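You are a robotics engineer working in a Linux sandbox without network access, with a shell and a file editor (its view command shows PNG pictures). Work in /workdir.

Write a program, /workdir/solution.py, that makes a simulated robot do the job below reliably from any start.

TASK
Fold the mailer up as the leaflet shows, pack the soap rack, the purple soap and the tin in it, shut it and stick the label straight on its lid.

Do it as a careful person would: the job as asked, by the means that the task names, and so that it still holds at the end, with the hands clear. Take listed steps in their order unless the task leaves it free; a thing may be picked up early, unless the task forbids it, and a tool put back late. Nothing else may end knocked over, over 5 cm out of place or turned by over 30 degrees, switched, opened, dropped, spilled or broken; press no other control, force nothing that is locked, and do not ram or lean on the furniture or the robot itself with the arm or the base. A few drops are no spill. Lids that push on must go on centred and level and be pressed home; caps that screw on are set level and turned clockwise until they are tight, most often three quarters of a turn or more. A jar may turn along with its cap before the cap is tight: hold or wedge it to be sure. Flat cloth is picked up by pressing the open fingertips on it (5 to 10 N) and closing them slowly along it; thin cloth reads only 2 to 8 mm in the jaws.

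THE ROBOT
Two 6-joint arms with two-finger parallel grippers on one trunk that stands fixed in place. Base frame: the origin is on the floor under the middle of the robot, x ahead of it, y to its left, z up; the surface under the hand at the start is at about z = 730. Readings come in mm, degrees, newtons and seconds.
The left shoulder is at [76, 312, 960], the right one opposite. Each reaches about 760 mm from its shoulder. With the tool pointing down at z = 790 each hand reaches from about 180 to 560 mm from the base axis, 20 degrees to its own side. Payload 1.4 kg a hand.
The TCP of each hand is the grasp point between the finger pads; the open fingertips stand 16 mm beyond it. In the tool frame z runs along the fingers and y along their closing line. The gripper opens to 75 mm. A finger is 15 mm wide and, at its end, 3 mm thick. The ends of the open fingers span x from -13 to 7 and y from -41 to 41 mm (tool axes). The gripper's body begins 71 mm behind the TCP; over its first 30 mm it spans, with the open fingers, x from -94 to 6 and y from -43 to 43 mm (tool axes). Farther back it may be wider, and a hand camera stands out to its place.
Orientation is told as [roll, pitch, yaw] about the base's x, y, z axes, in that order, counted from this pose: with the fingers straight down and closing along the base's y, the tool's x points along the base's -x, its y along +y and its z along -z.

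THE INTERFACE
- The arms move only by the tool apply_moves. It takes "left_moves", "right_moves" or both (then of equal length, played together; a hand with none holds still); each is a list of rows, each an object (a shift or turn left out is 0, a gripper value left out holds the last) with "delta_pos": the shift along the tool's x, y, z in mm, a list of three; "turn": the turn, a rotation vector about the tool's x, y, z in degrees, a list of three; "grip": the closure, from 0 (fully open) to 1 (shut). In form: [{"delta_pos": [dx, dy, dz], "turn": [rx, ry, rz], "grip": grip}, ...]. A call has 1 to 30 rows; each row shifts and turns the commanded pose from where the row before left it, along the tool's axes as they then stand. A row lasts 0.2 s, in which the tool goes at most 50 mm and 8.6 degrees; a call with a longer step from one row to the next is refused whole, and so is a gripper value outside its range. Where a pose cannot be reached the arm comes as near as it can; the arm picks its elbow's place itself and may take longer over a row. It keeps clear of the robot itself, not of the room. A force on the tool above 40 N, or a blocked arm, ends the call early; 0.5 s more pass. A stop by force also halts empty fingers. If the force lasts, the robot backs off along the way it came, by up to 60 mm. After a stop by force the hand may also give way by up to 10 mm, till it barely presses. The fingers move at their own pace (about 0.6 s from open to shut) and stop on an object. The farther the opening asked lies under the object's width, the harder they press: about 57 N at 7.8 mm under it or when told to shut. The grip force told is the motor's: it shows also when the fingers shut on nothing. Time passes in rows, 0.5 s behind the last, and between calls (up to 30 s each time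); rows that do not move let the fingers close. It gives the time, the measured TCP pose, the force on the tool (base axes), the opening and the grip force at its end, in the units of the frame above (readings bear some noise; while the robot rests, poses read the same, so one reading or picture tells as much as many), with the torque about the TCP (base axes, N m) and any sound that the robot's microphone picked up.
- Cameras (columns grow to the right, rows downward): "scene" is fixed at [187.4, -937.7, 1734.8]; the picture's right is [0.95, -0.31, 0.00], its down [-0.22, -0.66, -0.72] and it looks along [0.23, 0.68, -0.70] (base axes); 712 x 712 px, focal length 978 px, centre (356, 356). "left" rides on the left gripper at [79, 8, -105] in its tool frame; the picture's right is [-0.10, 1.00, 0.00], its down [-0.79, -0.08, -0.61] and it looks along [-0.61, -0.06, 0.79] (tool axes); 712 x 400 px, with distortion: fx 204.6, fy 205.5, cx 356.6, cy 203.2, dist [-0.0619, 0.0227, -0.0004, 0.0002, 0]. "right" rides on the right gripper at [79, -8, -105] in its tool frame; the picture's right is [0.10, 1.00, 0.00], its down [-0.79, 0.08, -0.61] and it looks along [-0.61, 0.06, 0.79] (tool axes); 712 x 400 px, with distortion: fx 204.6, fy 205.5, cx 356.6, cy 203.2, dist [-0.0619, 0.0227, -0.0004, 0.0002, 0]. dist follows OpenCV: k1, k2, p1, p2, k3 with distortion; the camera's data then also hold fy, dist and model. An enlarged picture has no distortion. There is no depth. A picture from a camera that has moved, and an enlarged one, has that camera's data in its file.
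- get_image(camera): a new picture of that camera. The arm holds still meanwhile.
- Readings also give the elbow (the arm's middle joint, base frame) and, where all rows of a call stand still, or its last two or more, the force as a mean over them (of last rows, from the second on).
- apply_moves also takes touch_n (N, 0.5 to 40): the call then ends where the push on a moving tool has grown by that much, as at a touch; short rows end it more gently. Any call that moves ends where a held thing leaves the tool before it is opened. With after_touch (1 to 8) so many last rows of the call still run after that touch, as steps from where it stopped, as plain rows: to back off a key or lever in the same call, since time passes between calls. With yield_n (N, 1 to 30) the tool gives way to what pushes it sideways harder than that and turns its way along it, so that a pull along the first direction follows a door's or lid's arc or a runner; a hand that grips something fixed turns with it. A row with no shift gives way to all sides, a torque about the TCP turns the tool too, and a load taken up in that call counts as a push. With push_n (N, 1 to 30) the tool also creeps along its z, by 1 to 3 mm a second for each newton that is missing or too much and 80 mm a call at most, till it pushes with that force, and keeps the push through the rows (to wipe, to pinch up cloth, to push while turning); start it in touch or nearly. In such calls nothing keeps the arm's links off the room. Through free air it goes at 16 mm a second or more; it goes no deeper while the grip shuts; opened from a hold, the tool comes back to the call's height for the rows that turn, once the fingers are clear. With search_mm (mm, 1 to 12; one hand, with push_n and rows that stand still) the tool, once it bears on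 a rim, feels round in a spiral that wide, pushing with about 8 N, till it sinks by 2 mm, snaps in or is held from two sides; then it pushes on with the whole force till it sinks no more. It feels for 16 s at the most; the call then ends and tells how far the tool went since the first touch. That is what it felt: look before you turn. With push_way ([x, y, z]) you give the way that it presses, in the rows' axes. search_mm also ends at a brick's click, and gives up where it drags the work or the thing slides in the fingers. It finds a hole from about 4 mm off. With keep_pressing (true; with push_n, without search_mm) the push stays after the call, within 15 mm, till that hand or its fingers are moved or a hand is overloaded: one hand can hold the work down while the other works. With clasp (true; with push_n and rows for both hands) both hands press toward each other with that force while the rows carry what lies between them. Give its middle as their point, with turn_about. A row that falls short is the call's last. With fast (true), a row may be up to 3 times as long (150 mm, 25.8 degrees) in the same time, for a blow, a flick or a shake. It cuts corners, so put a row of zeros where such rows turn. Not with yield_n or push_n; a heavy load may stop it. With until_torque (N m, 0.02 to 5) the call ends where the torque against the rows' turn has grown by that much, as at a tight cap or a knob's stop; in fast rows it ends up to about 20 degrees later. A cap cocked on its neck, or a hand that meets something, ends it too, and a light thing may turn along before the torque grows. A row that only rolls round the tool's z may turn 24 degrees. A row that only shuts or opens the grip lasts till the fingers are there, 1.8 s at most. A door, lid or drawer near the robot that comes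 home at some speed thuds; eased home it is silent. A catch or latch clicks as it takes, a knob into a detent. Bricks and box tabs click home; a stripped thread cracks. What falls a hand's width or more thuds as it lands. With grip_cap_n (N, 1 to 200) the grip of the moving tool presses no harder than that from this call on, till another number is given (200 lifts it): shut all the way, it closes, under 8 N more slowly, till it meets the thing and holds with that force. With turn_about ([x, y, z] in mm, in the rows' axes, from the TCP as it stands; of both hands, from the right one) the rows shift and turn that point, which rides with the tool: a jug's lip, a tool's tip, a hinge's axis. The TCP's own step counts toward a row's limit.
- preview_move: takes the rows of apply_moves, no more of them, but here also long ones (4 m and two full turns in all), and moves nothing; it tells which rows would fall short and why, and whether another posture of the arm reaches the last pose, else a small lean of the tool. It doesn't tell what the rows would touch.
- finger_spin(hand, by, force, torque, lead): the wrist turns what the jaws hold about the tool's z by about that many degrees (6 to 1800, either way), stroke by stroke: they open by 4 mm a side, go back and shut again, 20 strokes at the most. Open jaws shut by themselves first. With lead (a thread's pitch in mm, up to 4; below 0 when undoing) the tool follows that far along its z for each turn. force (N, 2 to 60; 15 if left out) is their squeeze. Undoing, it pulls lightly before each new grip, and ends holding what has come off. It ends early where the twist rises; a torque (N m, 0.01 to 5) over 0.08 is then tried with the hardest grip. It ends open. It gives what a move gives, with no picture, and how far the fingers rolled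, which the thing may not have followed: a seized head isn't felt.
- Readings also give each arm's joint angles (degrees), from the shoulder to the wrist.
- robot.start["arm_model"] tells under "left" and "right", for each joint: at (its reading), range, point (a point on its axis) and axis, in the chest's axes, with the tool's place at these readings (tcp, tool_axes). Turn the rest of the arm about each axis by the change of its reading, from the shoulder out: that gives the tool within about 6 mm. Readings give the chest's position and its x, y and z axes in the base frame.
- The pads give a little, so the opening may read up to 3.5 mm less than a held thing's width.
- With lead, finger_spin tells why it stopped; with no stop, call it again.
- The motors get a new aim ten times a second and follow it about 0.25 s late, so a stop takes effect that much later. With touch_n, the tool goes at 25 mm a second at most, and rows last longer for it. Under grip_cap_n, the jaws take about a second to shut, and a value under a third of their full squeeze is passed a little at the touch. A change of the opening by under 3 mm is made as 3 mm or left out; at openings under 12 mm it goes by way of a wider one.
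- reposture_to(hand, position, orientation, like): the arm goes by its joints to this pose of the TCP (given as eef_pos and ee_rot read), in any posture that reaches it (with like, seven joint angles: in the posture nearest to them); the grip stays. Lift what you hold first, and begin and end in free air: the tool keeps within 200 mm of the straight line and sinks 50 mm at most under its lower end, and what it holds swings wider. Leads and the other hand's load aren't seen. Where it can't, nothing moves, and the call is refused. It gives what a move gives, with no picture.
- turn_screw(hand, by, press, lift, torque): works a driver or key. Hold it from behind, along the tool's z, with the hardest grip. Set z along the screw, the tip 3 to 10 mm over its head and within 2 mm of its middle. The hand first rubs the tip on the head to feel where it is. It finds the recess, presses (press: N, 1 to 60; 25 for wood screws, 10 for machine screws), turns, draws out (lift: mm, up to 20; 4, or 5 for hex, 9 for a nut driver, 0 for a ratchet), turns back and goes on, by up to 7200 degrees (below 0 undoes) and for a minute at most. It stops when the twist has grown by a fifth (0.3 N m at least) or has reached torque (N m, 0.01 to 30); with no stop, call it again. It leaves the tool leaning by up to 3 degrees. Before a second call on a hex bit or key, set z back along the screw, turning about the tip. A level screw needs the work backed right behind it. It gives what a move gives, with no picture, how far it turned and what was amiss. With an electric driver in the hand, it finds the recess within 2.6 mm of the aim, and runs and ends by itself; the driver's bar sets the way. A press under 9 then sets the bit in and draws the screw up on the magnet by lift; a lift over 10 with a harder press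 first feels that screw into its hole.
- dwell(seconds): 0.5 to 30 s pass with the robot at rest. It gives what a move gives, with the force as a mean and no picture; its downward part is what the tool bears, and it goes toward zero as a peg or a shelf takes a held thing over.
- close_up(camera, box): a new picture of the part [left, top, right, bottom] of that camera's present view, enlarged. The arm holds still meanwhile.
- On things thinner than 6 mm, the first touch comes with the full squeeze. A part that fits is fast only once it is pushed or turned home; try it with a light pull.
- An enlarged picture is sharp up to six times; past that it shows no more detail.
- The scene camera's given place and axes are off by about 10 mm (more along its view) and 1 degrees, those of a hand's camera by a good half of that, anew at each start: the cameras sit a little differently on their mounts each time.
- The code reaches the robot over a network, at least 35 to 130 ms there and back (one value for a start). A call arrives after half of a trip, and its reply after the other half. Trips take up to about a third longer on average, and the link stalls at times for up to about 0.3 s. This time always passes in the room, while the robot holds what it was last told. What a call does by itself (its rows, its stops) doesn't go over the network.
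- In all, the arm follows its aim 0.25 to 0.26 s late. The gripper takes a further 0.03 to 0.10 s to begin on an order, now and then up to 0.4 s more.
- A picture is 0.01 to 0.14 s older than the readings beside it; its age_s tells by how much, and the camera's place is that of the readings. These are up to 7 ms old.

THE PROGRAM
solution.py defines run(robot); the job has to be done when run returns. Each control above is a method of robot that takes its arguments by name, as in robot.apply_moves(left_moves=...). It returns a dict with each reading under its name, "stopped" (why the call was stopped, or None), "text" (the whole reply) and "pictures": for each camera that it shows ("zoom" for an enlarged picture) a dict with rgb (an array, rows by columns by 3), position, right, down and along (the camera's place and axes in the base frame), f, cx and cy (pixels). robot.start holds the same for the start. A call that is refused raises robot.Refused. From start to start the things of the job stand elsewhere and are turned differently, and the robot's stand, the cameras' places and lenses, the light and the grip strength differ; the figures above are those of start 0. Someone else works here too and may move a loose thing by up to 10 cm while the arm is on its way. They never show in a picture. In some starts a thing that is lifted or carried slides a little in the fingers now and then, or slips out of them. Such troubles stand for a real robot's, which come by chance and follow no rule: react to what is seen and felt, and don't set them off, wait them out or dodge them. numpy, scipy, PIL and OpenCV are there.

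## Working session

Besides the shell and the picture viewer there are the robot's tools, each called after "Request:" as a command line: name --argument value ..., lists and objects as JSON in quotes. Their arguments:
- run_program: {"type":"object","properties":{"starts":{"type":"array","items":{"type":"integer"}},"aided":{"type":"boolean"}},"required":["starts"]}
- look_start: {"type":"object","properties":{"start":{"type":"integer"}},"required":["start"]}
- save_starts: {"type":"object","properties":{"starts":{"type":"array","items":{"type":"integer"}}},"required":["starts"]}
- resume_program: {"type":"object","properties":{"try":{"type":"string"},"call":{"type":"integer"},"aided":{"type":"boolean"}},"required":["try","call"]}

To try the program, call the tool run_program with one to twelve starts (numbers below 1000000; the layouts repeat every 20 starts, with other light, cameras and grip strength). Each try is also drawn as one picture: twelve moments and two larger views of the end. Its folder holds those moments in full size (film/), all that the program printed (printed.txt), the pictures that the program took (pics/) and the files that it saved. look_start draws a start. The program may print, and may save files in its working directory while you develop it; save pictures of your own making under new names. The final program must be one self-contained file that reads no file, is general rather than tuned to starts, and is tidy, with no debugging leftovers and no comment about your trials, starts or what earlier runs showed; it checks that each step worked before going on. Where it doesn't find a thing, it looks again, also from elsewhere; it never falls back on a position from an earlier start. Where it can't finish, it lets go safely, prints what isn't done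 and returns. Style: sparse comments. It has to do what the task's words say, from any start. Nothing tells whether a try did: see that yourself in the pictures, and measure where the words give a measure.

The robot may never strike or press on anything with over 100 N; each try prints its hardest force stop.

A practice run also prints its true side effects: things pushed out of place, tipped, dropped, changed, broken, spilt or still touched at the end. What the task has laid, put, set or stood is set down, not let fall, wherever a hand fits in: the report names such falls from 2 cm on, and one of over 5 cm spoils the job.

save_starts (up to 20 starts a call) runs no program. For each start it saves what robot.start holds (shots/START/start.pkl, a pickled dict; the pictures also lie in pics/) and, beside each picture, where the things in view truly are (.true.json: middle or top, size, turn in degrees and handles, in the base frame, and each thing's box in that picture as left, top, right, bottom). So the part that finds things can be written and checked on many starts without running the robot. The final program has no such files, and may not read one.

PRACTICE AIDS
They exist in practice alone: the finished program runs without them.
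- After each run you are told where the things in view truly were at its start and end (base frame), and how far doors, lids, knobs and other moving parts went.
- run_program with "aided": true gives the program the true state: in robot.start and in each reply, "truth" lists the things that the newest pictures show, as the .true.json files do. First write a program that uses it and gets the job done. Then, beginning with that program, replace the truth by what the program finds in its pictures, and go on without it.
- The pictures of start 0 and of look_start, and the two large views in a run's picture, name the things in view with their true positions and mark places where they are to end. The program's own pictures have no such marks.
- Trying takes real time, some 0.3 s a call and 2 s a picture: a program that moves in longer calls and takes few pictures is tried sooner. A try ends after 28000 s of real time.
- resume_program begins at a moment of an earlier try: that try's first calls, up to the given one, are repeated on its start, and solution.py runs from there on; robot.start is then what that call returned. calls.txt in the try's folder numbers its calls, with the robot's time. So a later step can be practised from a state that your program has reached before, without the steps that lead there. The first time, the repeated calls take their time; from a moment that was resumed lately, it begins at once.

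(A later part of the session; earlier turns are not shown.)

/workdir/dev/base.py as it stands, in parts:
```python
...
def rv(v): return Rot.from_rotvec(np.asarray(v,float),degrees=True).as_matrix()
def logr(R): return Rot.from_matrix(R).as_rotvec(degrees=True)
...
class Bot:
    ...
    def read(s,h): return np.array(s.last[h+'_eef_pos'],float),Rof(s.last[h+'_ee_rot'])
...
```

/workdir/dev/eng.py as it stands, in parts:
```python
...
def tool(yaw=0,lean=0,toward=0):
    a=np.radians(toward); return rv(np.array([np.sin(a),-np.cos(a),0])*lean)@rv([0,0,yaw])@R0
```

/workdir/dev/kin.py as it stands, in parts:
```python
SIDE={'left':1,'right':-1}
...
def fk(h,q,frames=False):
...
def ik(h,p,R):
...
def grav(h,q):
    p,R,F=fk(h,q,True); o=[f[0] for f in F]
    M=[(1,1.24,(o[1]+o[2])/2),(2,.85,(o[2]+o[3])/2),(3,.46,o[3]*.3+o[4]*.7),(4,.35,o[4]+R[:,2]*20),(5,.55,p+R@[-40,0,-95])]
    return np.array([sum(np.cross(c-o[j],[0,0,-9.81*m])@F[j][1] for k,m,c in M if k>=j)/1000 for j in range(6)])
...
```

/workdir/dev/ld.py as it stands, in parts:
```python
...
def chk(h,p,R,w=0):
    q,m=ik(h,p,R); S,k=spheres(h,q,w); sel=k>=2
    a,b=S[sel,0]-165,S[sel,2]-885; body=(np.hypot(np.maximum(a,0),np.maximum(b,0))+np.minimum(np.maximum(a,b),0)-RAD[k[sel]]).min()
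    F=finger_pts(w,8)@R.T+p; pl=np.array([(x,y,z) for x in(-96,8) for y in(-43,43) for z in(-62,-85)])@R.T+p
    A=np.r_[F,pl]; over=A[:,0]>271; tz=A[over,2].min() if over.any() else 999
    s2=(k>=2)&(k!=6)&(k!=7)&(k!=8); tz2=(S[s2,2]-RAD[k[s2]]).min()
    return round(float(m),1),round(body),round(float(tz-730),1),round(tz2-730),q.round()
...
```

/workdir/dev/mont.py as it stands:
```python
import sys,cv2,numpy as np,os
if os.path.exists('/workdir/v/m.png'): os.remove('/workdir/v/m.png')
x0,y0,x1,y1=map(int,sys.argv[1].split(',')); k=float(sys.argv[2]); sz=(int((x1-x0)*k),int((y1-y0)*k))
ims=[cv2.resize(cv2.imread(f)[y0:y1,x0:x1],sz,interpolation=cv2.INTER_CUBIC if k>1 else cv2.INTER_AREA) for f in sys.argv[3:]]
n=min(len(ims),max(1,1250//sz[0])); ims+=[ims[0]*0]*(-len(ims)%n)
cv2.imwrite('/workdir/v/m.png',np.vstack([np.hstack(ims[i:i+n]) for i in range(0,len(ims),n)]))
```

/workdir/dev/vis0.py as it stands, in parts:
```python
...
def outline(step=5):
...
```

Request:
resume_program --try "061_start1" --call 408 --aided true

```text
start 1: the program ran to its end; ended at 695 s after 32 calls; force stops 0; side effects: none; picture: runs/063_start1/film.png
truly, at the start (base frame, mm): mailer middle [452.0, -55.0, 731.0], turned -89.0 degrees; soap rack middle [564.0, 272.0, 750.0], turned -83.0 degrees; mailer inside top [456.0, -55.0, 733.0], turned -89.0 degrees; purple soap middle [397.0, 243.0, 750.0], turned -76.0 degrees; tin middle [480.0, 258.0, 750.0], turned -90.0 degrees; label middle [453.0, -390.0, 806.0], turned -90.0 degrees; mailer right front ear middle [375.0, -157.0, 731.0], turned to -0.0 degrees (shut 90.0, open 0.0); mailer front wall middle [372.0, -57.0, 731.0], turned to -0.0 degrees (shut 90.0, open 0.0); mailer right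 outer wall middle [454.0, -173.0, 731.0], turned to -0.0 degrees (shut 90.0, open 0.0); mailer right wall top middle [455.0, -211.0, 731.0], turned to -0.0 degrees (shut 90.0, open 0.0); mailer left front ear middle [371.0, 43.0, 731.0], turned to -0.0 degrees (shut 90.0, open 0.0); mailer right inner wall middle [456.0, -248.0, 731.0], turned to -0.0 degrees (shut 90.0, open 0.0); mailer right back ear middle [532.0, -154.0, 731.0], turned to 0.0 degrees (shut 90.0, open 0.0); mailer back wall middle [532.0, -54.0, 731.0], turned to -0.0 degrees (shut 90.0, open 0.0); mailer left outer wall middle [449.0, 63.0, 731.0], turned to -0.0 degrees (shut 90.0, open 0.0); mailer left wall top middle [449.0, 100.0, 731.0], turned to 0.0 degrees (shut 90.0, open 0.0)
truly, at the end (base frame, mm): label middle [342.0, 26.0, 801.0], turned -108.0 degrees; mailer right wall top middle [319.0, -26.0, 800.0], turned to 94.5 degrees (shut 90.0, open 0.0); mailer right lid wing middle [324.0, -19.0, 774.0], turned to 89.1 degrees (shut 90.0, open 0.0); mailer right outer wall middle [318.0, -29.0, 766.0], turned to 89.6 degrees (shut 90.0, open 0.0); mailer right inner wall middle [320.0, -22.0, 766.0], turned to 84.9 degrees (shut 90.0, open 0.0); mailer left wall top middle [368.0, 127.0, 801.0], turned to 88.4 degrees (shut 90.0, open 0.0); mailer lid middle [344.0, 50.0, 799.0], turned to 91.1 degrees (shut 90.0, open 0.0); mailer left outer wall middle [369.0, 130.0, 766.0], turned to 89.6 degrees (shut 90.0, open 0.0); mailer left lid wing middle [368.0, 118.0, 774.0], turned to 90.8 degrees (shut 90.0, open 0.0); mailer left inner wall middle [367.0, 123.0, 767.0], turned to 91.0 degrees (shut 90.0, open 0.0); mailer tuck flap middle [303.0, 64.0, 766.0], turned to 88.5 degrees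 (shut 90.0, open 0.0); mailer front wall middle [300.0, 64.0, 766.0], turned to 89.3 degrees (shut 90.0, open 0.0); mailer back wall middle [386.0, 37.0, 766.0], turned to 91.1 degrees (shut 90.0, open 0.0); order board middle [480.0, 258.0, 736.0], turned -80.0 degrees; label feeder middle [490.0, -390.0, 767.0], turned -90.0 degrees
truly, parts that move: mailer right front ear turns from 90 (shut) to 0 (open) degrees: -0 at the start, -0 to 89.4 on the way, 89.4 at the end; mailer front wall turns from 90 (shut) to 0 (open) degrees: -0 at the start, -0 to 89.4 on the way, 89.3 at the end; mailer right outer wall turns from 90 (shut) to 0 (open) degrees: -0 at the start, -0 to 89.6 on the way, 89.6 at the end; mailer right wall top turns from 90 (shut) to 0 (open) degrees: -0 at the start, -0 to 94.5 on the way, 94.5 at the end; mailer left front ear turns from 90 (shut) to 0 (open) degrees: -0 at the start, -0 to -0 on the way, -0 at the end; mailer right inner wall turns from 90 (shut) to 0 (open) degrees: -0 at the start, -0 to 84.9 on the way, 84.9 at the end; mailer right back ear turns from 90 (shut) to 0 (open) degrees: 0 at the start, 0 to 0 on the way, 0 at the end; mailer back wall turns from 90 (shut) to 0 (open) degrees: -0 at the start, -0 to 91.1 on the way, 91.1 at the end
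no resync left
no resync right
(-10, 130) [  5. -33. 108.] [-104.0, 43, [811.0, 865.0]] tip [-13. -29. 130.] w 0.3 F [ -6. -10.  -2.] [381.0, 44.0, 731.0]
(-10, 118) [ 10. -24. 100.] [-105.0, 41, [805.0, 855.0]] tip [ -9. -21. 121.] w 0.3 F [-6. -8.  1.] [381.0, 44.0, 731.0]
(-15, 108) [ 13. -20.  92.] [-105.0, 32, [801.0, 843.0]] tip [-12. -17. 109.] w 0.3 F [ 2. -0.  1.] [381.0, 44.0, 731.0]
(-20, 98) [  9. -25.  87.] [-105.0, 17, [802.0, 832.0]] tip [-19. -21.  99.] w 0.3 F [-1. -9.  1.] [380.0, 44.0, 731.0]
(-24, 88) [  5. -25.  82.] [-105.0, 4, [802.0, 822.0]] tip [-24. -21.  88.] w 0.3 F [ 0. -6.  3.] [378.0, 43.0, 731.0]
pressed [  4. -26.  80.] [-105.0, 1, [802.0, 819.0]] tip [-25. -22.  86.] w 0.3 F [-0. -6.  2.] [377.0, 43.0, 731.0]
wiped [  3. -26.  79.] [-105.0, 1, [801.0, 817.0]] tip [-26. -22.  84.] w 0.3 F [ 0. -5.  2.] [376.0, 43.0, 731.0]
open [  3. -27.  84.] [-106.0, 1, [801.0, 826.0]] tip [-21. -23.  99.] w 11.3 F [ 2.  9. -2.] [369.0, 44.0, 731.0]
(-30, 86) [ -1. -27.  82.] [-106.0, 1, [801.0, 822.0]] tip [-29. -28.  94.] w 11.3 F [-1. -5.  1.] [369.0, 44.0, 731.0]
(-38, 84) [ -4. -27.  79.] [-106.0, 1, [801.0, 817.0]] tip [-36. -27.  94.] w 11.3 F [ 0. -7.  1.] [369.0, 44.0, 731.0]
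(-50, 84) [ -6. -26.  72.] [-106.0, 1, [801.0, 803.0]] tip [-48. -27.  95.] w 11.3 F [-1. -9.  1.] [369.0, 44.0, 731.0]
(-65, 95) [ -6. -26.  72.] [-106.0, 1, [801.0, 803.0]] tip [-63. -26. 108.] w 11.3 F [ 1.  0. -2.] [369.0, 44.0, 731.0]
wiped [-30. -25.  71.] [-108.0, 3, [799.0, 803.0]] tip [ -43. -122.  152.] w 75.1 F [-0.  6. -1.] [348.0, 51.0, 731.0]
end [-33. -27.  71.] [-108.0, 2, [799.0, 803.0]] tip [ -43. -123.  152.] w 75.1 F [ 0.  5. -1.] [344.0, 51.0, 731.0]
```

```bash
cd /workdir && python3 dev/mont.py 0,0,712,400 0.58 runs/063_start1/pics/*zoom.png
```

```text
(no output)
```

View /workdir/v/m.png

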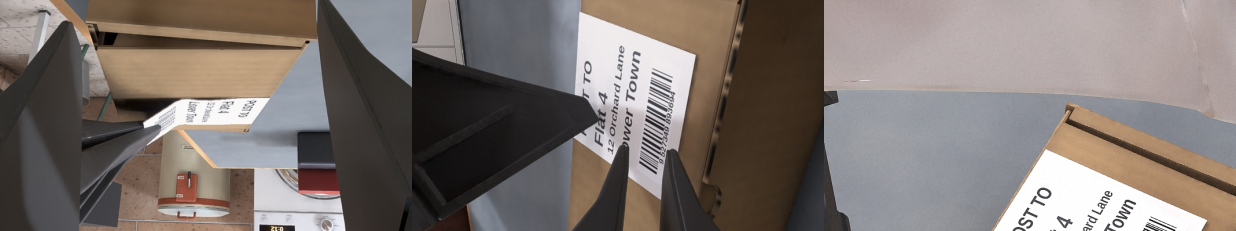

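```bash
cd /workdir
cat dev/e2.py dev/col.py; sed -n 1,35p dev/e4.py | cut -c1-220; python3 - <<'E'
import pickle
d=pickle.load(open('/workdir/dev/cal.pkl','rb')); print(type(d),len(d)); x=d[0] if isinstance(d,list) else d; print(str(x)[:600])
d=pickle.load(open('/workdir/runs/004_start1/e2.pkl','rb')); print(type(d),len(d)); print([type(k) for k in d[0]] if not isinstance(d[0],dict) else d[0].keys())
E
```

```text
def pathok(h,a,b):
    v=logr(a[1].T@b[1])
    return all(ik(h,a[0]+(b[0]-a[0])*t,a[1]@rv(v*t))[1]>1 for t in np.linspace(0,1,25))
def run(robot):
    b=Bot(robot); L=[]; rng=np.random.default_rng(1)
    c=np.array(robot.start['truth'][0]['centre'])
    home={h:(np.array([250.,SIDE[h]*330,960]),Rof([0,0,0])) for h in SIDE}
    for h in SIDE:
        if h=='left': 
            for g in (SIDE if b.cmd['right'][0][1]<b.cmd['left'][0][1] else SIDE): pass
    way={h:b.rows(h,[home[h]]) for h in SIDE}; n=max(map(len,way.values()))
    b.last=robot.apply_moves(**{h+'_moves':way[h]+[{}]*(n-len(way[h])) for h in SIDE})
    L.append(robot.get_image(camera='scene'))
    for h in SIDE:
        b.go(h,[(np.array([330.,SIDE[h]*60-40,930]),Rof([0,0,0]))])
        k=0
        while k<16:
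            p=c+[rng.uniform(-110,60),rng.uniform(-110,110),rng.uniform(50,130)]
            R=rv([0,0,rng.uniform(-80,80)])@Rof([rng.uniform(-30,30),rng.uniform(-40,15),0])
            if not pathok(h,b.cmd[h],(p,R)): continue
            b.go(h,[(p,R,k%2)]*3); r=robot.get_image(camera=h); r['state']=b.last; r['cmd']=b.cmd[h]; L.append(r); k+=1
        p,R=b.cmd[h]
        b.go(h,[(np.array([330.,SIDE[h]*60-40,930]),Rof([0,0,0])),home[h]])
    pickle.dump(L,open('e2.pkl','wb')); print(' '*2000)
FSEC0=[(15.5,-4,2.2),(5,-14.5,4.5),(-12,-31,8),(-22,-41,12),(-31,-50,15.5),(-44,-70,21.5),(-51,-95,25),(-66,-95,27)]
def finger_pts(w,step=4.):
    out=[]; S=np.array(FSEC0,float)[::-1]
    for z in np.r_[np.arange(15.5,-66,-step)]:
        x0=np.interp(z,S[:,0],S[:,1]); t=np.interp(z,S[:,0],S[:,2])
        for x in np.linspace(x0,7.5,max(2,int((7.5-x0)/step)+1)):
            for y in (0,t): out+=[(x,w/2+y,z),(x,-w/2-y,z)]
        for y in np.arange(step,t,step):
            for x in (x0,7.5): out+=[(x,w/2+y,z),(x,-w/2-y,z)]
    return np.array(out)
def spheres(h,q,w=0):
    p,R,F=fk(h,q,True); o=[f[0] for f in F]; s=SIDE[h]; S=[]
    T=lambda *v:p+R@np.array(v,float)
    for t in np.linspace(0,1,8): S.append((o[1]+(o[2]-o[1])*t,0))
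    f=(o[3]-o[2])/FORE; n=np.cross(f,F[2][1]); e1=rv(F[2][1]*KINK)@f; e2=np.cross(e1,F[2][1])
    for t in np.linspace(40,245,7): S.append((o[3]-e1*(245-t),1))
    S+=[(o[3]+F[3][1]*k*15,2) for k in (-1,1)]
    n=F[4][1]*s
    S+=[(o[4]+n*k,3) for k in (50,75)]+[((o[4]+o[3])/2+n*45,4)]
    S+=[(T(-44,0,z),5) for z in (-100,-125,-150,-175)]
    S+=[(T(x,y,-74),6) for x in (-82,-44,-5) for y in (-30,0,30)]
    S+=[(T(x,y*(w/2+12),-56),6) for x in (-82,-55,-30,-5) for y in (-1,1)]
    S+=[(T(x,y*(w/2+6),z),7) for x,z in((-40,-35),(-20,-35),(0,-35),(-22,-18),(0,-18)) for y in (-1,1)]
    S+=[(T(x,y*w/2,z),8) for x,z in((-10,-3),(2,-3),(1,10)) for y in (-1,1)]
    S+=[(T(87,8*s,-122),9)]+[(T(x,4*s,-123),10) for x in (5,25,45,65)]
    return np.array([x[0] for x in S]),np.array([x[1] for x in S])
RAD=np.array([35,33,33,33,25,30,14,10,6,15,6.])
def gap(ql,qr,wl=0,wr=0,rad=None):
    rad=RAD if rad is None else rad
    A,a=spheres('left',ql,wl); B,b=spheres('right',qr,wr)
    D=np.linalg.norm(A[:,None]-B[None],axis=2)-rad[a][:,None]-rad[b][None]; i,j=np.unravel_index(D.argmin(),D.shape)
    return D[i,j],a[i],b[j]
def run(robot):
    g=Rig(robot); L,Rr=g.arm['left'],g.arm['right']; LOG=[]
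    L.off=np.array([-0.28,-0.5,0.08,-0.31,-0.18,0.04]); Rr.off=np.array([0.55,-1.09,0.51,-1.26,1.86,0.91])
    for a in (L,Rr): a.goal=a.pose
    def B(x,y,z):
        m=g.last['truth'][0]; return np.array([*m['centre'][:2],730])+rv([0,0,m['yaw']+90])@[x,y,z]
    def tip(P,R,gr=1,sd=-1): return (P-R[:,2]*16+sd*R[:,1]*37.5*(1-gr),R,gr)
    def shot(tag):
        r=robot.get_image(camera='right'); r.update(state=g.last,tag=tag,cmd=Rr.cmd,goal=Rr.goal,pose=Rr.pose); LOG.append(r)
    g.go(left=[([260,330,960],tool())])
    for gr in (0,1):
        g.go(right=[tip(B(-100,-140,120),tool(0),gr)],hold=5); LOG.append(robot.close_up(camera='right',box=[266,150,446,250])); shot(('air',gr))
    for yaw,lean,tw,gr in ((0,0,0,1),(0,25,0,1),(0,20,180,1),(0,30,90,1),(60,0,0,1),(60,25,-30,1),(60,50,-30,1),(60,50,-30,0),(60,25,-30,0)):
        TR=tool(yaw,lean,tw); P=np.array([345.,-215,730])
        g.go(right=[tip(P+[0,0,30],TR,gr)])
        for z in (10,0,-10):
            g.go(step=4,right=[tip(P+[0,0,z],TR,gr)]); shot((yaw,lean,tw,gr,z))
        g.go(right=[tip(P+[0,0,30],TR,gr)])
    pickle.dump(LOG,open('e4.pkl','wb'))
    TL=tool(-20,15,-60)
    g.go(right=[([300,-200,850],tool(30),1)])
    P=B(25,40,0); g.go(left=[tip(B(0,150,120),TL),tip(P+[0,0,25],TL)])
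    g.go(step=5,left=[tip(P+[0,0,-6],TL)]); g.say('pin',['left'])
    g.go(step=8,left=[tip(P+[-115,0,-6],TL)]); g.say('drag',['left'])
    TR=tool(60,40,20)
    g.go(right=[tip(B(-130,-45,80),TR),tip(B(-130,-45,-5),TR)]); g.say('below',['right'])
    for x,z in ((-105,-8),(-100,10),(-90,30)):
        g.go(step=5,right=[tip(B(x,-45,z),TR)]); g.say((x,z),['right'])
    robot.get_image(camera='scene')
    TR=tool(60,15,20)
    for x in (-70,-100,-47,-100,-25,-100,-5,-100):
        g.go(step=8,right=[tip(B(x,-45,45),TR)]); g.say(x,['right'])
    robot.get_image(camera='scene')
    for t in (3,10,30):
        g.last=robot.dwell(seconds=t); g.say('t%d'%t,[])
<class 'list'> 96
{'s': 1, 'h': 'left', 'p': array([364.82076041, -43.80920601, 876.21656952]), 'R': array([[-0.87701225,  0.15254041,  0.45561052],
       [ 0.45250205,  0.58102638,  0.67649851],
       [-0.16152837,  0.79946218, -0.5785921 ]]), 'cp': array([367.9, -48.5, 879.2]), 'cR': array([[-0.87033261,  0.14507041,  0.47061208],
       [ 0.46168887,  0.57288647,  0.67723295],
       [-0.17136083,  0.80669428, -0.56557917]]), 'tp': array([429.1,  38.6, 803.9]), 'tR': array([[-0.31786934, -0.90484645,  0.28321721],
       [-0.90769236,  0.37672807,  0.18485274],
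       [-0.27395922, -0.19831508, -0.94107251
<class 'list'> 33
dict_keys(['stopped', 'text', 'taken', 'truth', 'pictures'])
```

```bash
cd /workdir && cat > dev/c1.py <<'E'
exec(open('/workdir/dev/ld.py').read())
D=pickle.load(open('/workdir/dev/cal.pkl','rb')); print(D[0].keys(), D[0]['q'])
MOUNT={h:(np.array([79,8.*s,-105]),None) for h,s in SIDE.items()}
def nominal(d): return (d['cp']-d['tp'])@d['tR'], d['tR'].T@d['cR']
for st in (1,12,19):
  for h in SIDE:
    V=[d for d in D if d['s']==st and d['h']==h]; mp=np.mean([nominal(d)[0] for d in V],0); u,_,v=np.linalg.svd(sum(nominal(d)[1] for d in V)); mR=u@v
    Q=[ik(h,d['tp'],d['tR'])[0] for d in V]; G=[grav(h,q) for q in Q]
    def res(x,prior=True):
        r=[]
        for d,q,g in zip(V,Q,G):
            p,R=fk(h,q+x[:6]+x[12:18]*g); r+=[np.r_[p+R@(mp+x[6:9])-d['p'],logr(R@rv(x[9:12])@mR@d['R'].T)*3]]
        r=np.array(r)
        return np.r_[r.ravel(),x[:6]/3,x[6:9]/10,x[9:12]/2,(x[12:18]-[0,.06,.12,.6,.4,0])/.5] if prior else r
    x=least_squares(res,np.zeros(18),loss='soft_l1').x; r=res(x,False)
    np.set_printoptions(precision=2); print(st,h,len(V),'off',x[:6],'cam',x[6:9],x[9:12],'sag',x[12:],'rms',np.sqrt((r[:,:3]**2).mean(0)),np.sqrt((r[:,3:]**2).mean(0))/3)
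print(mp,mR)
E
python3 dev/c1.py; cat start0/pics/000_left.json | head -c 700
```

```text
{"position": [177.7, 477.1, 1094.1], "right": [0.0887, 0.9961, 0.0005], "down": [0.7914, -0.0708, 0.6072], "along": [0.6049, -0.0535, -0.7945], "f": 204.6, "cx": 356.6, "cy": 203.2, "fy": 205.5, "dist": [-0.0619, 0.0227, -0.0004, 0.0002, 0], "model": "radial", "age_s": 0.043}Traceback (most recent call last):
  File "/workdir/dev/c1.py", line 2, in <module>
    D=pickle.load(open('/workdir/dev/cal.pkl','rb')); print(D[0].keys(), D[0]['q'])
                                                                         ~~~~^^^^^
KeyError: 'q'
```

```bash
cd /workdir && sed -i "s/, D\[0\]\['q'\])/)/" dev/c1.py && python3 dev/c1.py
```

```text
dict_keys(['s', 'h', 'p', 'R', 'cp', 'cR', 'tp', 'tR', 'cmd', 'F', 'M', 'n', 'N'])
1 left 16 off [-0.42 -0.64  0.47 -0.37 -0.19 -0.13] cam [-2.71  3.69  3.17] [-0.04  0.35 -0.26] sag [-0.    0.07  0.07  0.69  0.64  0.02] rms [0.79 1.26 0.89] [0.19 0.15 0.27]
1 right 16 off [ 0.53 -1.25  0.68 -1.02  1.86  0.81] cam [-2.81 -0.81  5.27] [-0.18  0.22  0.44] sag [0.   0.06 0.08 0.83 0.47 0.  ] rms [0.7  1.04 1.04] [0.15 0.11 0.17]
12 left 16 off [ 0.68 -2.11  1.58 -2.96  0.95 -0.78] cam [-0.78 -0.06 -7.13] [ 0.11 -0.07  0.34] sag [-0.    0.1   0.19  0.53  0.7   0.01] rms [0.94 1.54 1.28] [0.11 0.26 0.32]
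12 right 16 off [ 0.67 -0.09 -0.53 -0.08  2.05 -0.5 ] cam [6.24 1.1  2.89] [-0.23 -0.1  -0.35] sag [-0.    0.01  0.15  0.65  0.28  0.01] rms [1.13 1.23 0.73] [0.13 0.19 0.22]
19 left 16 off [ 0.05 -2.55  1.45 -3.61 -1.15 -0.53] cam [ 2.96 -5.01  1.44] [0.3  0.05 0.66] sag [-0.    0.08  0.45  0.07  0.99  0.01] rms [1.63 2.51 1.09] [0.16 0.25 0.25]
19 right 16 off [ 0.77 -1.32  0.65 -0.91  1.79 -0.32] cam [-1.34  3.55  4.47] [ 0.46 -0.77 -0.43] sag [ 0.    0.08 -0.01  0.86  0.43  0.  ] rms [0.77 1.39 0.82] [0.22 0.13 0.18]
[  79.03   -7.98 -105.08] [[ 0.1  -0.79 -0.61]
 [ 1.    0.08  0.06]
 [ 0.   -0.61  0.79]]
```

```bash
cd /workdir && cat > dev/c1.py <<'E'
exec(open('/workdir/dev/ld.py').read())
np.set_printoptions(precision=2)
D=pickle.load(open('/workdir/dev/cal.pkl','rb'))
def nominal(d): return (d['cp']-d['tp'])@d['tR'], d['tR'].T@d['cR']
for mode in ('dir','sg','both'):
 for st in (1,12,19):
  for h in SIDE:
    V=[d for d in D if d['s']==st and d['h']==h]; mp=np.mean([nominal(d)[0] for d in V],0); u,_,v=np.linalg.svd(sum(nominal(d)[1] for d in V)); mR=u@v
    Q=[ik(h,d['tp'],d['tR'])[0] for d in V]; G=[grav(h,q) for q in Q]
    DIR=[np.sign(a-b) for a,b in zip(Q,[Q[0]]+Q)]
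    def res(x,prior=True):
        r=[]
        for d,q,g,dr in zip(V,Q,G,DIR):
            t=np.tanh(g/.1); b={'dir':dr,'sg':t,'both':np.where(np.abs(g)>.05,t,dr)}[mode]
            p,R=fk(h,q+x[:6]+x[12:18]*g+x[18:24]*b); r+=[np.r_[p+R@(mp+x[6:9])-d['p'],logr(R@rv(x[9:12])@mR@d['R'].T)*3]]
        r=np.array(r)
        return np.r_[r.ravel(),x[:6]/3,x[6:9]/10,x[9:12]/2,(x[12:18]-[0,.06,.12,.6,.4,0])/.3,x[18:]] if prior else r
    x=least_squares(res,np.zeros(24),loss='soft_l1').x; r=res(x,False)
    print(mode,st,h[0],'sag',x[13:17],'bl',x[18:],'rms',np.sqrt((r[:,:3]**2).mean()).round(2),(np.sqrt((r[:,3:]**2).mean())/3).round(2))
E
python3 dev/c1.py
```

```text
dir 1 l sag [0.07 0.07 0.68 0.48] bl [-0.16 -0.12 -0.1   0.05 -0.06 -0.08] rms 0.76 0.17
dir 1 r sag [0.05 0.12 0.71 0.43] bl [-0.12 -0.16 -0.11 -0.02 -0.07 -0.06] rms 0.77 0.17
dir 12 l sag [0.08 0.15 0.64 0.49] bl [-0.15 -0.04 -0.07  0.05 -0.08 -0.06] rms 1.22 0.21
dir 12 r sag [0.01 0.22 0.7  0.38] bl [-0.16 -0.06  0.06  0.09 -0.07 -0.01] rms 0.86 0.18
dir 19 l sag [0.1  0.29 0.35 0.54] bl [-0.2  -0.2  -0.25 -0.05 -0.09 -0.06] rms 1.57 0.23
dir 19 r sag [ 0.12 -0.03  0.88  0.45] bl [-0.05 -0.18 -0.06  0.08  0.03  0.04] rms 0.97 0.16
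sg 1 l sag [0.08 0.07 0.58 0.39] bl [-0.   -0.08  0.05  0.08  0.17  0.73] rms 0.98 0.19
sg 1 r sag [0.06 0.06 0.59 0.42] bl [-0.   -0.12  0.07  0.16  0.02  0.14] rms 0.94 0.15
sg 12 l sag [0.11 0.15 0.57 0.4 ] bl [-0.   -0.19  0.16 -0.02  0.17  0.48] rms 1.27 0.24
sg 12 r sag [0.02 0.14 0.52 0.37] bl [ 0.   -0.01 -0.05  0.12 -0.03  0.2 ] rms 1.06 0.18
sg 19 l sag [0.1  0.32 0.5  0.42] bl [-0.   -0.22  0.18 -0.21  0.28  0.32] rms 1.83 0.23
sg 19 r sag [ 0.08 -0.    0.68  0.4 ] bl [ 0.   -0.12  0.06  0.08  0.03  0.16] rms 1.03 0.18
both 1 l sag [0.06 0.12 0.56 0.46] bl [-0.15 -0.03  0.01  0.03  0.17 -0.07] rms 0.77 0.18
both 1 r sag [0.05 0.08 0.59 0.45] bl [-0.09 -0.1   0.06  0.13  0.03 -0.05] rms 0.85 0.16
both 12 l sag [0.1  0.19 0.51 0.42] bl [-0.14 -0.17  0.13  0.04  0.21 -0.06] rms 1.2 0.21
both 12 r sag [-0.01  0.16  0.51  0.41] bl [-0.15  0.02 -0.07  0.1  -0.   -0.  ] rms 0.93 0.18
both 19 l sag [0.09 0.34 0.23 0.51] bl [-0.17 -0.21  0.17  0.04  0.2  -0.02] rms 1.71 0.21
both 19 r sag [0.07 0.01 0.65 0.39] bl [-0.06 -0.11  0.05  0.1   0.17  0.04] rms 1.0 0.17
```

```bash
cd /workdir && cat > dev/c2.py <<'E'
exec(open('/workdir/dev/ld.py').read())
np.set_printoptions(precision=1)
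PO=np.load('/workdir/dev/poses.npy')
for s in range(20):
    st=pickle.load(open('/workdir/shots/%d/start.pkl'%s,'rb')); sc=st['pictures']['scene']
    print(s,np.array(st['chest position']),np.abs(logr(np.array(st['chest axes']))).max().round(2),np.array(st['left_eef_pos']).round(),np.array(st['right_eef_pos']).round(),np.array(sc['position']).round(),round(sc['f']),PO[s][:2].round(),round(np.degrees(PO[s][2])))
print(st.keys())
E
python3 dev/c2.py; python3 dev/mont.py 0,0,712,712 0.35 $(for s in 0 1 2 3 4 5 6 7 8 9 10 11 12 13 14 15 16 17 18 19; do ls shots/$s/pics/*scene.png; done)
```

```text
0 [ -0.    0.2 960. ] 0.0 [257. 471. 989.] [ 301. -144.  985.] [ 187. -938. 1735.] 978 [410. -74.] -27
1 [ -0.1   0.  960. ] 0.0 [254. 478. 981.] [ 308. -126.  947.] [ 350.  667. 1592.] 813 [452. -55.] 1
2 [  0.1  -0.  959.9] 0.0 [357. 171. 947.] [ 256.  -95. 1019.] [ 277. -702. 1513.] 727 [404. -31.] 29
3 [  0.1  -0.1 959.9] 0.0 [ 293.  159. 1021.] [ 309. -121.  947.] [  11. 1193. 1864.] 978 [ 408. -107.] -30
4 [ -0.1   0.  960.1] 0.0 [334. 213. 946.] [ 259.  -87. 1009.] [  81. -805. 1797.] 978 [380. -53.] 18
5 [ -0.1  -0.1 960.1] 0.0 [255. 471. 964.] [ 313. -112.  947.] [ 150. -669. 1514.] 805 [433. -77.] 16
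6 [  0.    0.2 960. ] 0.0 [257. 470. 981.] [ 302. -140. 1017.] [  167. -1027.  1580.] 978 [396. -96.] 5
7 [  0.1   0.  959.9] 0.0 [354. 173. 946.] [ 309. -122.  983.] [ 184. -791. 1354.] 703 [374. -87.] 32
8 [ -0.2   0.2 959.9] 0.0 [338. 203. 980.] [ 271. -453. 1013.] [  87.  830. 1652.] 978 [418. -85.] 6
9 [ -0.   -0.  960.1] 0.0 [338. 207. 946.] [ 275. -447.  992.] [ 158. -555. 1567.] 696 [428. -51.] -39
10 [ -0.2  -0.1 960. ] 0.0 [260. 470. 976.] [ 299. -147. 1019.] [ 362. -670. 1555.] 733 [ 411. -102.] 32
11 [  0.1  -0.  959.9] 0.0 [ 259.  472. 1014.] [320. -94. 947.] [ 172. -709. 1411.] 978 [404. -81.] -2
12 [  0.1   0.  960. ] 0.0 [355. 174. 946.] [ 317. -103.  947.] [ 358. -694. 1517.] 740 [468. -43.] 3
13 [  0.1  -0.2 959.8] 0.0 [263. 469. 982.] [ 362. -156.  947.] [   23. -1661.  2318.] 978 [ 464. -105.] 9
14 [ -0.2   0.1 960.1] 0.0 [338. 204. 945.] [ 308. -124. 1006.] [ 234. -768. 1353.] 762 [430. -54.] 7
15 [  0.2   0.  960. ] 0.0 [358. 166. 947.] [ 268. -457. 1016.] [-394. 1418. 2146.] 978 [451. -86.] -31
16 [ -0.    0.1 959.9] 0.0 [354. 176. 946.] [ 268. -454. 1002.] [ 279.  635. 1381.] 702 [390. -91.] -23
17 [ -0.  -0. 960.] 0.0 [357. 171. 947.] [ 352. -178.  947.] [  -65. -1022.  1514.] 978 [456. -86.] -16
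18 [  0.1   0.  960.1] 0.0 [253. 472. 999.] [ 361. -156.  947.] [ 136.  530. 1624.] 686 [411. -66.] -34
19 [  0.   -0.  959.9] 0.0 [347. 188. 946.] [ 307. -125.  996.] [ 206. -696. 1455.] 866 [466. -96.] -3
dict_keys(['stopped', 'text', 'clock', 'left_eef_pos', 'left_ee_rot', 'left_ft_force', 'left_torque', 'left_width', 'left_gripper_force', 'left_joint angles', 'left_elbow', 'right_eef_pos', 'right_ee_rot', 'right_ft_force', 'right_torque', 'right_width', 'right_gripper_force', 'right_joint angles', 'right_elbow', 'chest position', 'chest axes', 'pictures', 'arm_model'])
```

View /workdir/v/m.png

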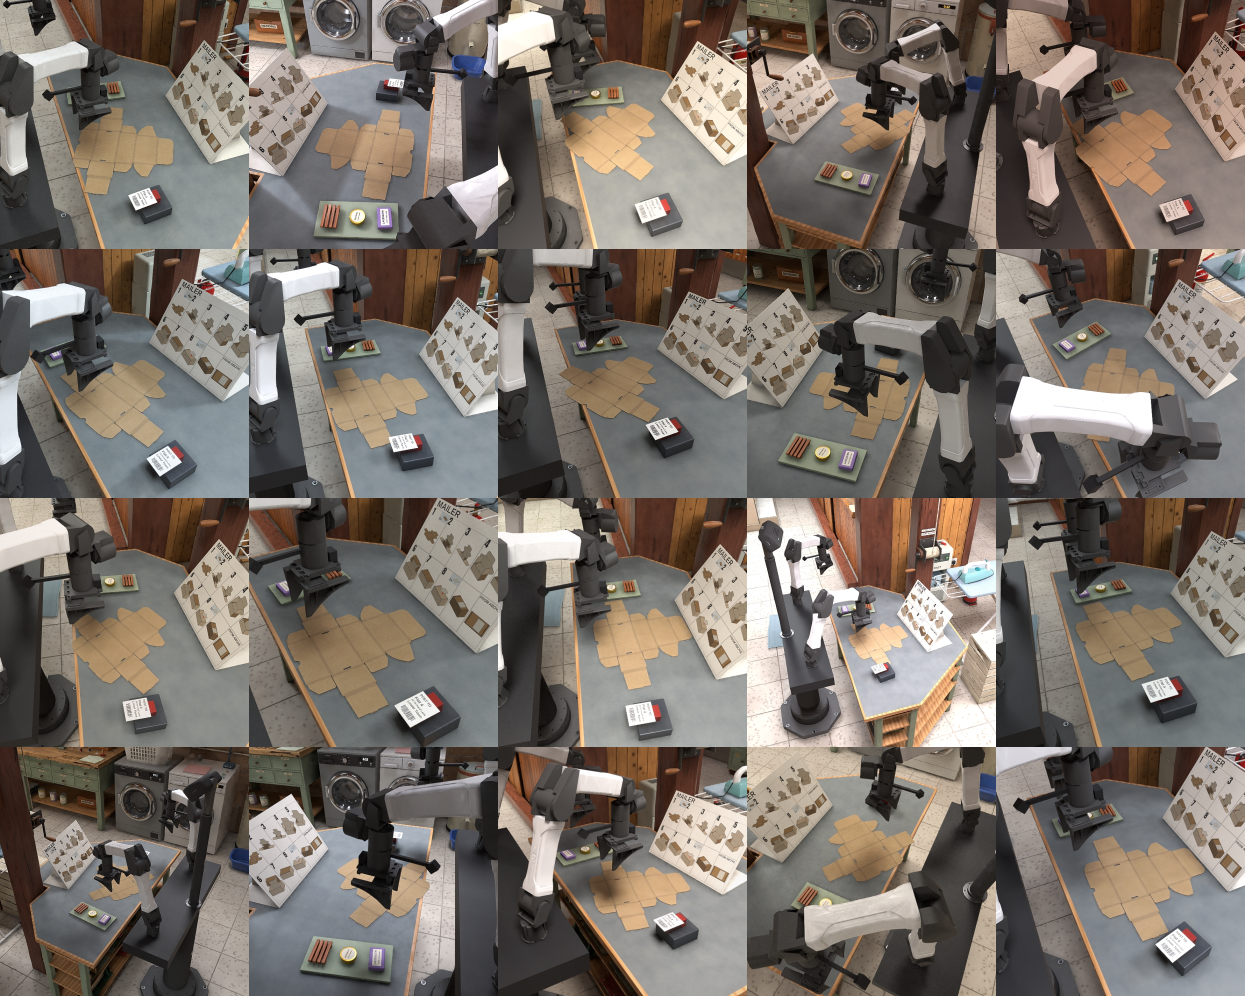

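```bash
cd /workdir && cat > dev/c2.py <<'E'
exec(open('/workdir/dev/ld.py').read())
rng=np.random.default_rng(0)
MP={h:np.array([79,8.*s,-105]) for h,s in SIDE.items()}
def MR(s):
    u,_,v=np.linalg.svd(np.array([[-.1*s,1,0],[-.79,-.08*s,-.61],[-.61,-.06*s,.79]]).T); return u@v
C=np.array([420,-70,730.]); X,_=outline(10); Wp=np.c_[X,0*X[:,0]]+C
def cam(h,q,x):
    o=4+12*(h=='right'); p,R=fk(h,q+x[o:o+6]); M=rv([0,0,x[3]])
    return M.T@(p+R@(MP[h]+x[o+6:o+9])-C-x[:3]),M.T@R@rv(x[o+9:o+12])@MR(SIDE[h])
def tipb(h,q,x):
    o=4+12*(h=='right'); p,R=fk(h,q+x[o:o+6]); return rv([0,0,-x[3]])@(p+R[:,2]*16-C-x[:3])
E=np.eye(28)*1e-2
def Jv(h,q):
    p0,R0_=cam(h,q,np.zeros(28)); return np.array([np.r_[(p-p0)/1.2,logr(R@R0_.T)/.2] for p,R in (cam(h,q,e) for e in E)]).T*100
work=[('left',[400,40,760],tool(72,32,-90)),('left',[400,0,760],tool(0,27,0)),('left',[390,40,830],tool(76,32,-104)),('left',[480,250,745],tool(-80,27,-80)),('left',[450,140,850],tool(20,44,-50)),('left',[400,-20,760],tool(0,30,-30)),
 ('right',[400,-70,760],tool(-72,32,90)),('right',[400,-10,760],tool(0,30,30)),('right',[425,-390,805],rv([0,38,0])@tool(90,90,0)),('right',[360,25,820],rv([0,0,-14])@rv([0,38,0])@tool(90,90,0)),('right',[450,-60,850],tool(-50,44,30))]
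JT=[]
for h,P,R in work:
    q=ik(h,np.array(P,float)-R[:,2]*16,R)[0]; JT.append(np.array([tipb(h,q,e)-tipb(h,q,E[0]*0) for e in E]).T*100)
JT=np.vstack(JT); A=np.diag(1/np.r_[100,100,.5,30,np.tile(np.r_[[1.6]*6,[4]*3,[.4]*3],2)]**2)
cand=[]
while len(cand)<900:
    h=('left','right')[len(cand)%2]; k=(rng.choice([340,380,420,460]),rng.choice([-160,-120,-70,-20,20]),rng.choice([790,830,880]),rng.choice([-90,-60,-30,0,30,60,90]),rng.choice([0,15,30,45]),rng.choice([-90,-45,0,45,90,180]))
    R=tool(*k[3:]); p=np.array(k[:3],float)-R[:,2]*16; c=chk(h,p,R,75)
    if c[0]<14 or c[1]<25 or c[2]<35 or c[3]<50: continue
    q=ik(h,p,R)[0]; cp,cR=cam(h,q,np.zeros(28)); d=(Wp-C-cp)@cR; u,v=d[:,0]/d[:,2],d[:,1]/d[:,2]
    vis=(d[:,2]>50)&(np.abs(u)<1.7)&(v>-.95)&((v<0)|((v<.9)&(np.abs(u)>.35+v*1.1)))
    if vis.mean()<.5: continue
    cand.append((h,k,Jv(h,q),vis.mean()))
sel=[]
def cost(A): return np.sqrt(np.mean(np.diag(JT@np.linalg.inv(A)@JT.T)))
for i in range(16):
    h=('left','right')[i%2]; b=min((c for c in cand if c[0]==h),key=lambda c:cost(A+c[2].T@c[2])); A=A+b[2].T@b[2]; cand=[c for c in cand if c is not b]; print(h,[int(a) for a in b[1]],round(b[3],2),round(cost(A),2))
print(np.sqrt(np.diag(JT@np.linalg.inv(A)@JT.T)).reshape(-1,3).T); print(np.sqrt(np.diag(np.linalg.inv(A))))
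E
python3 dev/c2.py
```

```text
left [460, 20, 790, 30, 45, 45] 0.57 11.57
right [460, -120, 830, 30, 15, 45] 0.55 4.24
left [340, 20, 830, -90, 45, -90] 0.66 3.1
right [340, -160, 880, -90, 30, 45] 0.62 2.03
left [380, 20, 830, 60, 45, -90] 0.62 1.5
right [460, -20, 880, -60, 30, -45] 0.72 1.12
left [420, 20, 830, -90, 30, 45] 0.57 1.04
right [340, -160, 830, 90, 45, 45] 0.75 0.9
left [380, -20, 830, 60, 45, 0] 0.67 0.86
right [460, -70, 880, 90, 30, -45] 0.57 0.79
left [460, 20, 830, -90, 45, -90] 0.81 0.76
right [460, -160, 830, -90, 45, 90] 0.63 0.72
left [460, -120, 880, 60, 30, -90] 0.53 0.69
right [420, -70, 830, 90, 45, 90] 0.52 0.67
left [460, 20, 830, 30, 45, 45] 0.52 0.65
right [420, -20, 830, -60, 45, 0] 0.65 0.62
[[0.7 0.5 0.6 0.7 0.7 0.5 0.6 0.5 0.7 0.7 0.6]
 [0.4 0.6 0.4 0.7 0.6 0.6 0.4 0.6 0.8 0.6 0.5]
 [0.6 0.6 0.6 0.6 0.6 0.6 0.7 0.7 0.6 0.8 0.7]]
[0.8 1.2 0.5 0.1 0.1 0.2 0.3 0.2 0.1 0.4 0.5 0.9 0.7 0.1 0.1 0.4 0.1 0.2 0.3 0.2 0.1 0.4 0.4 0.9 0.8 0.1 0.1 0.4]
```

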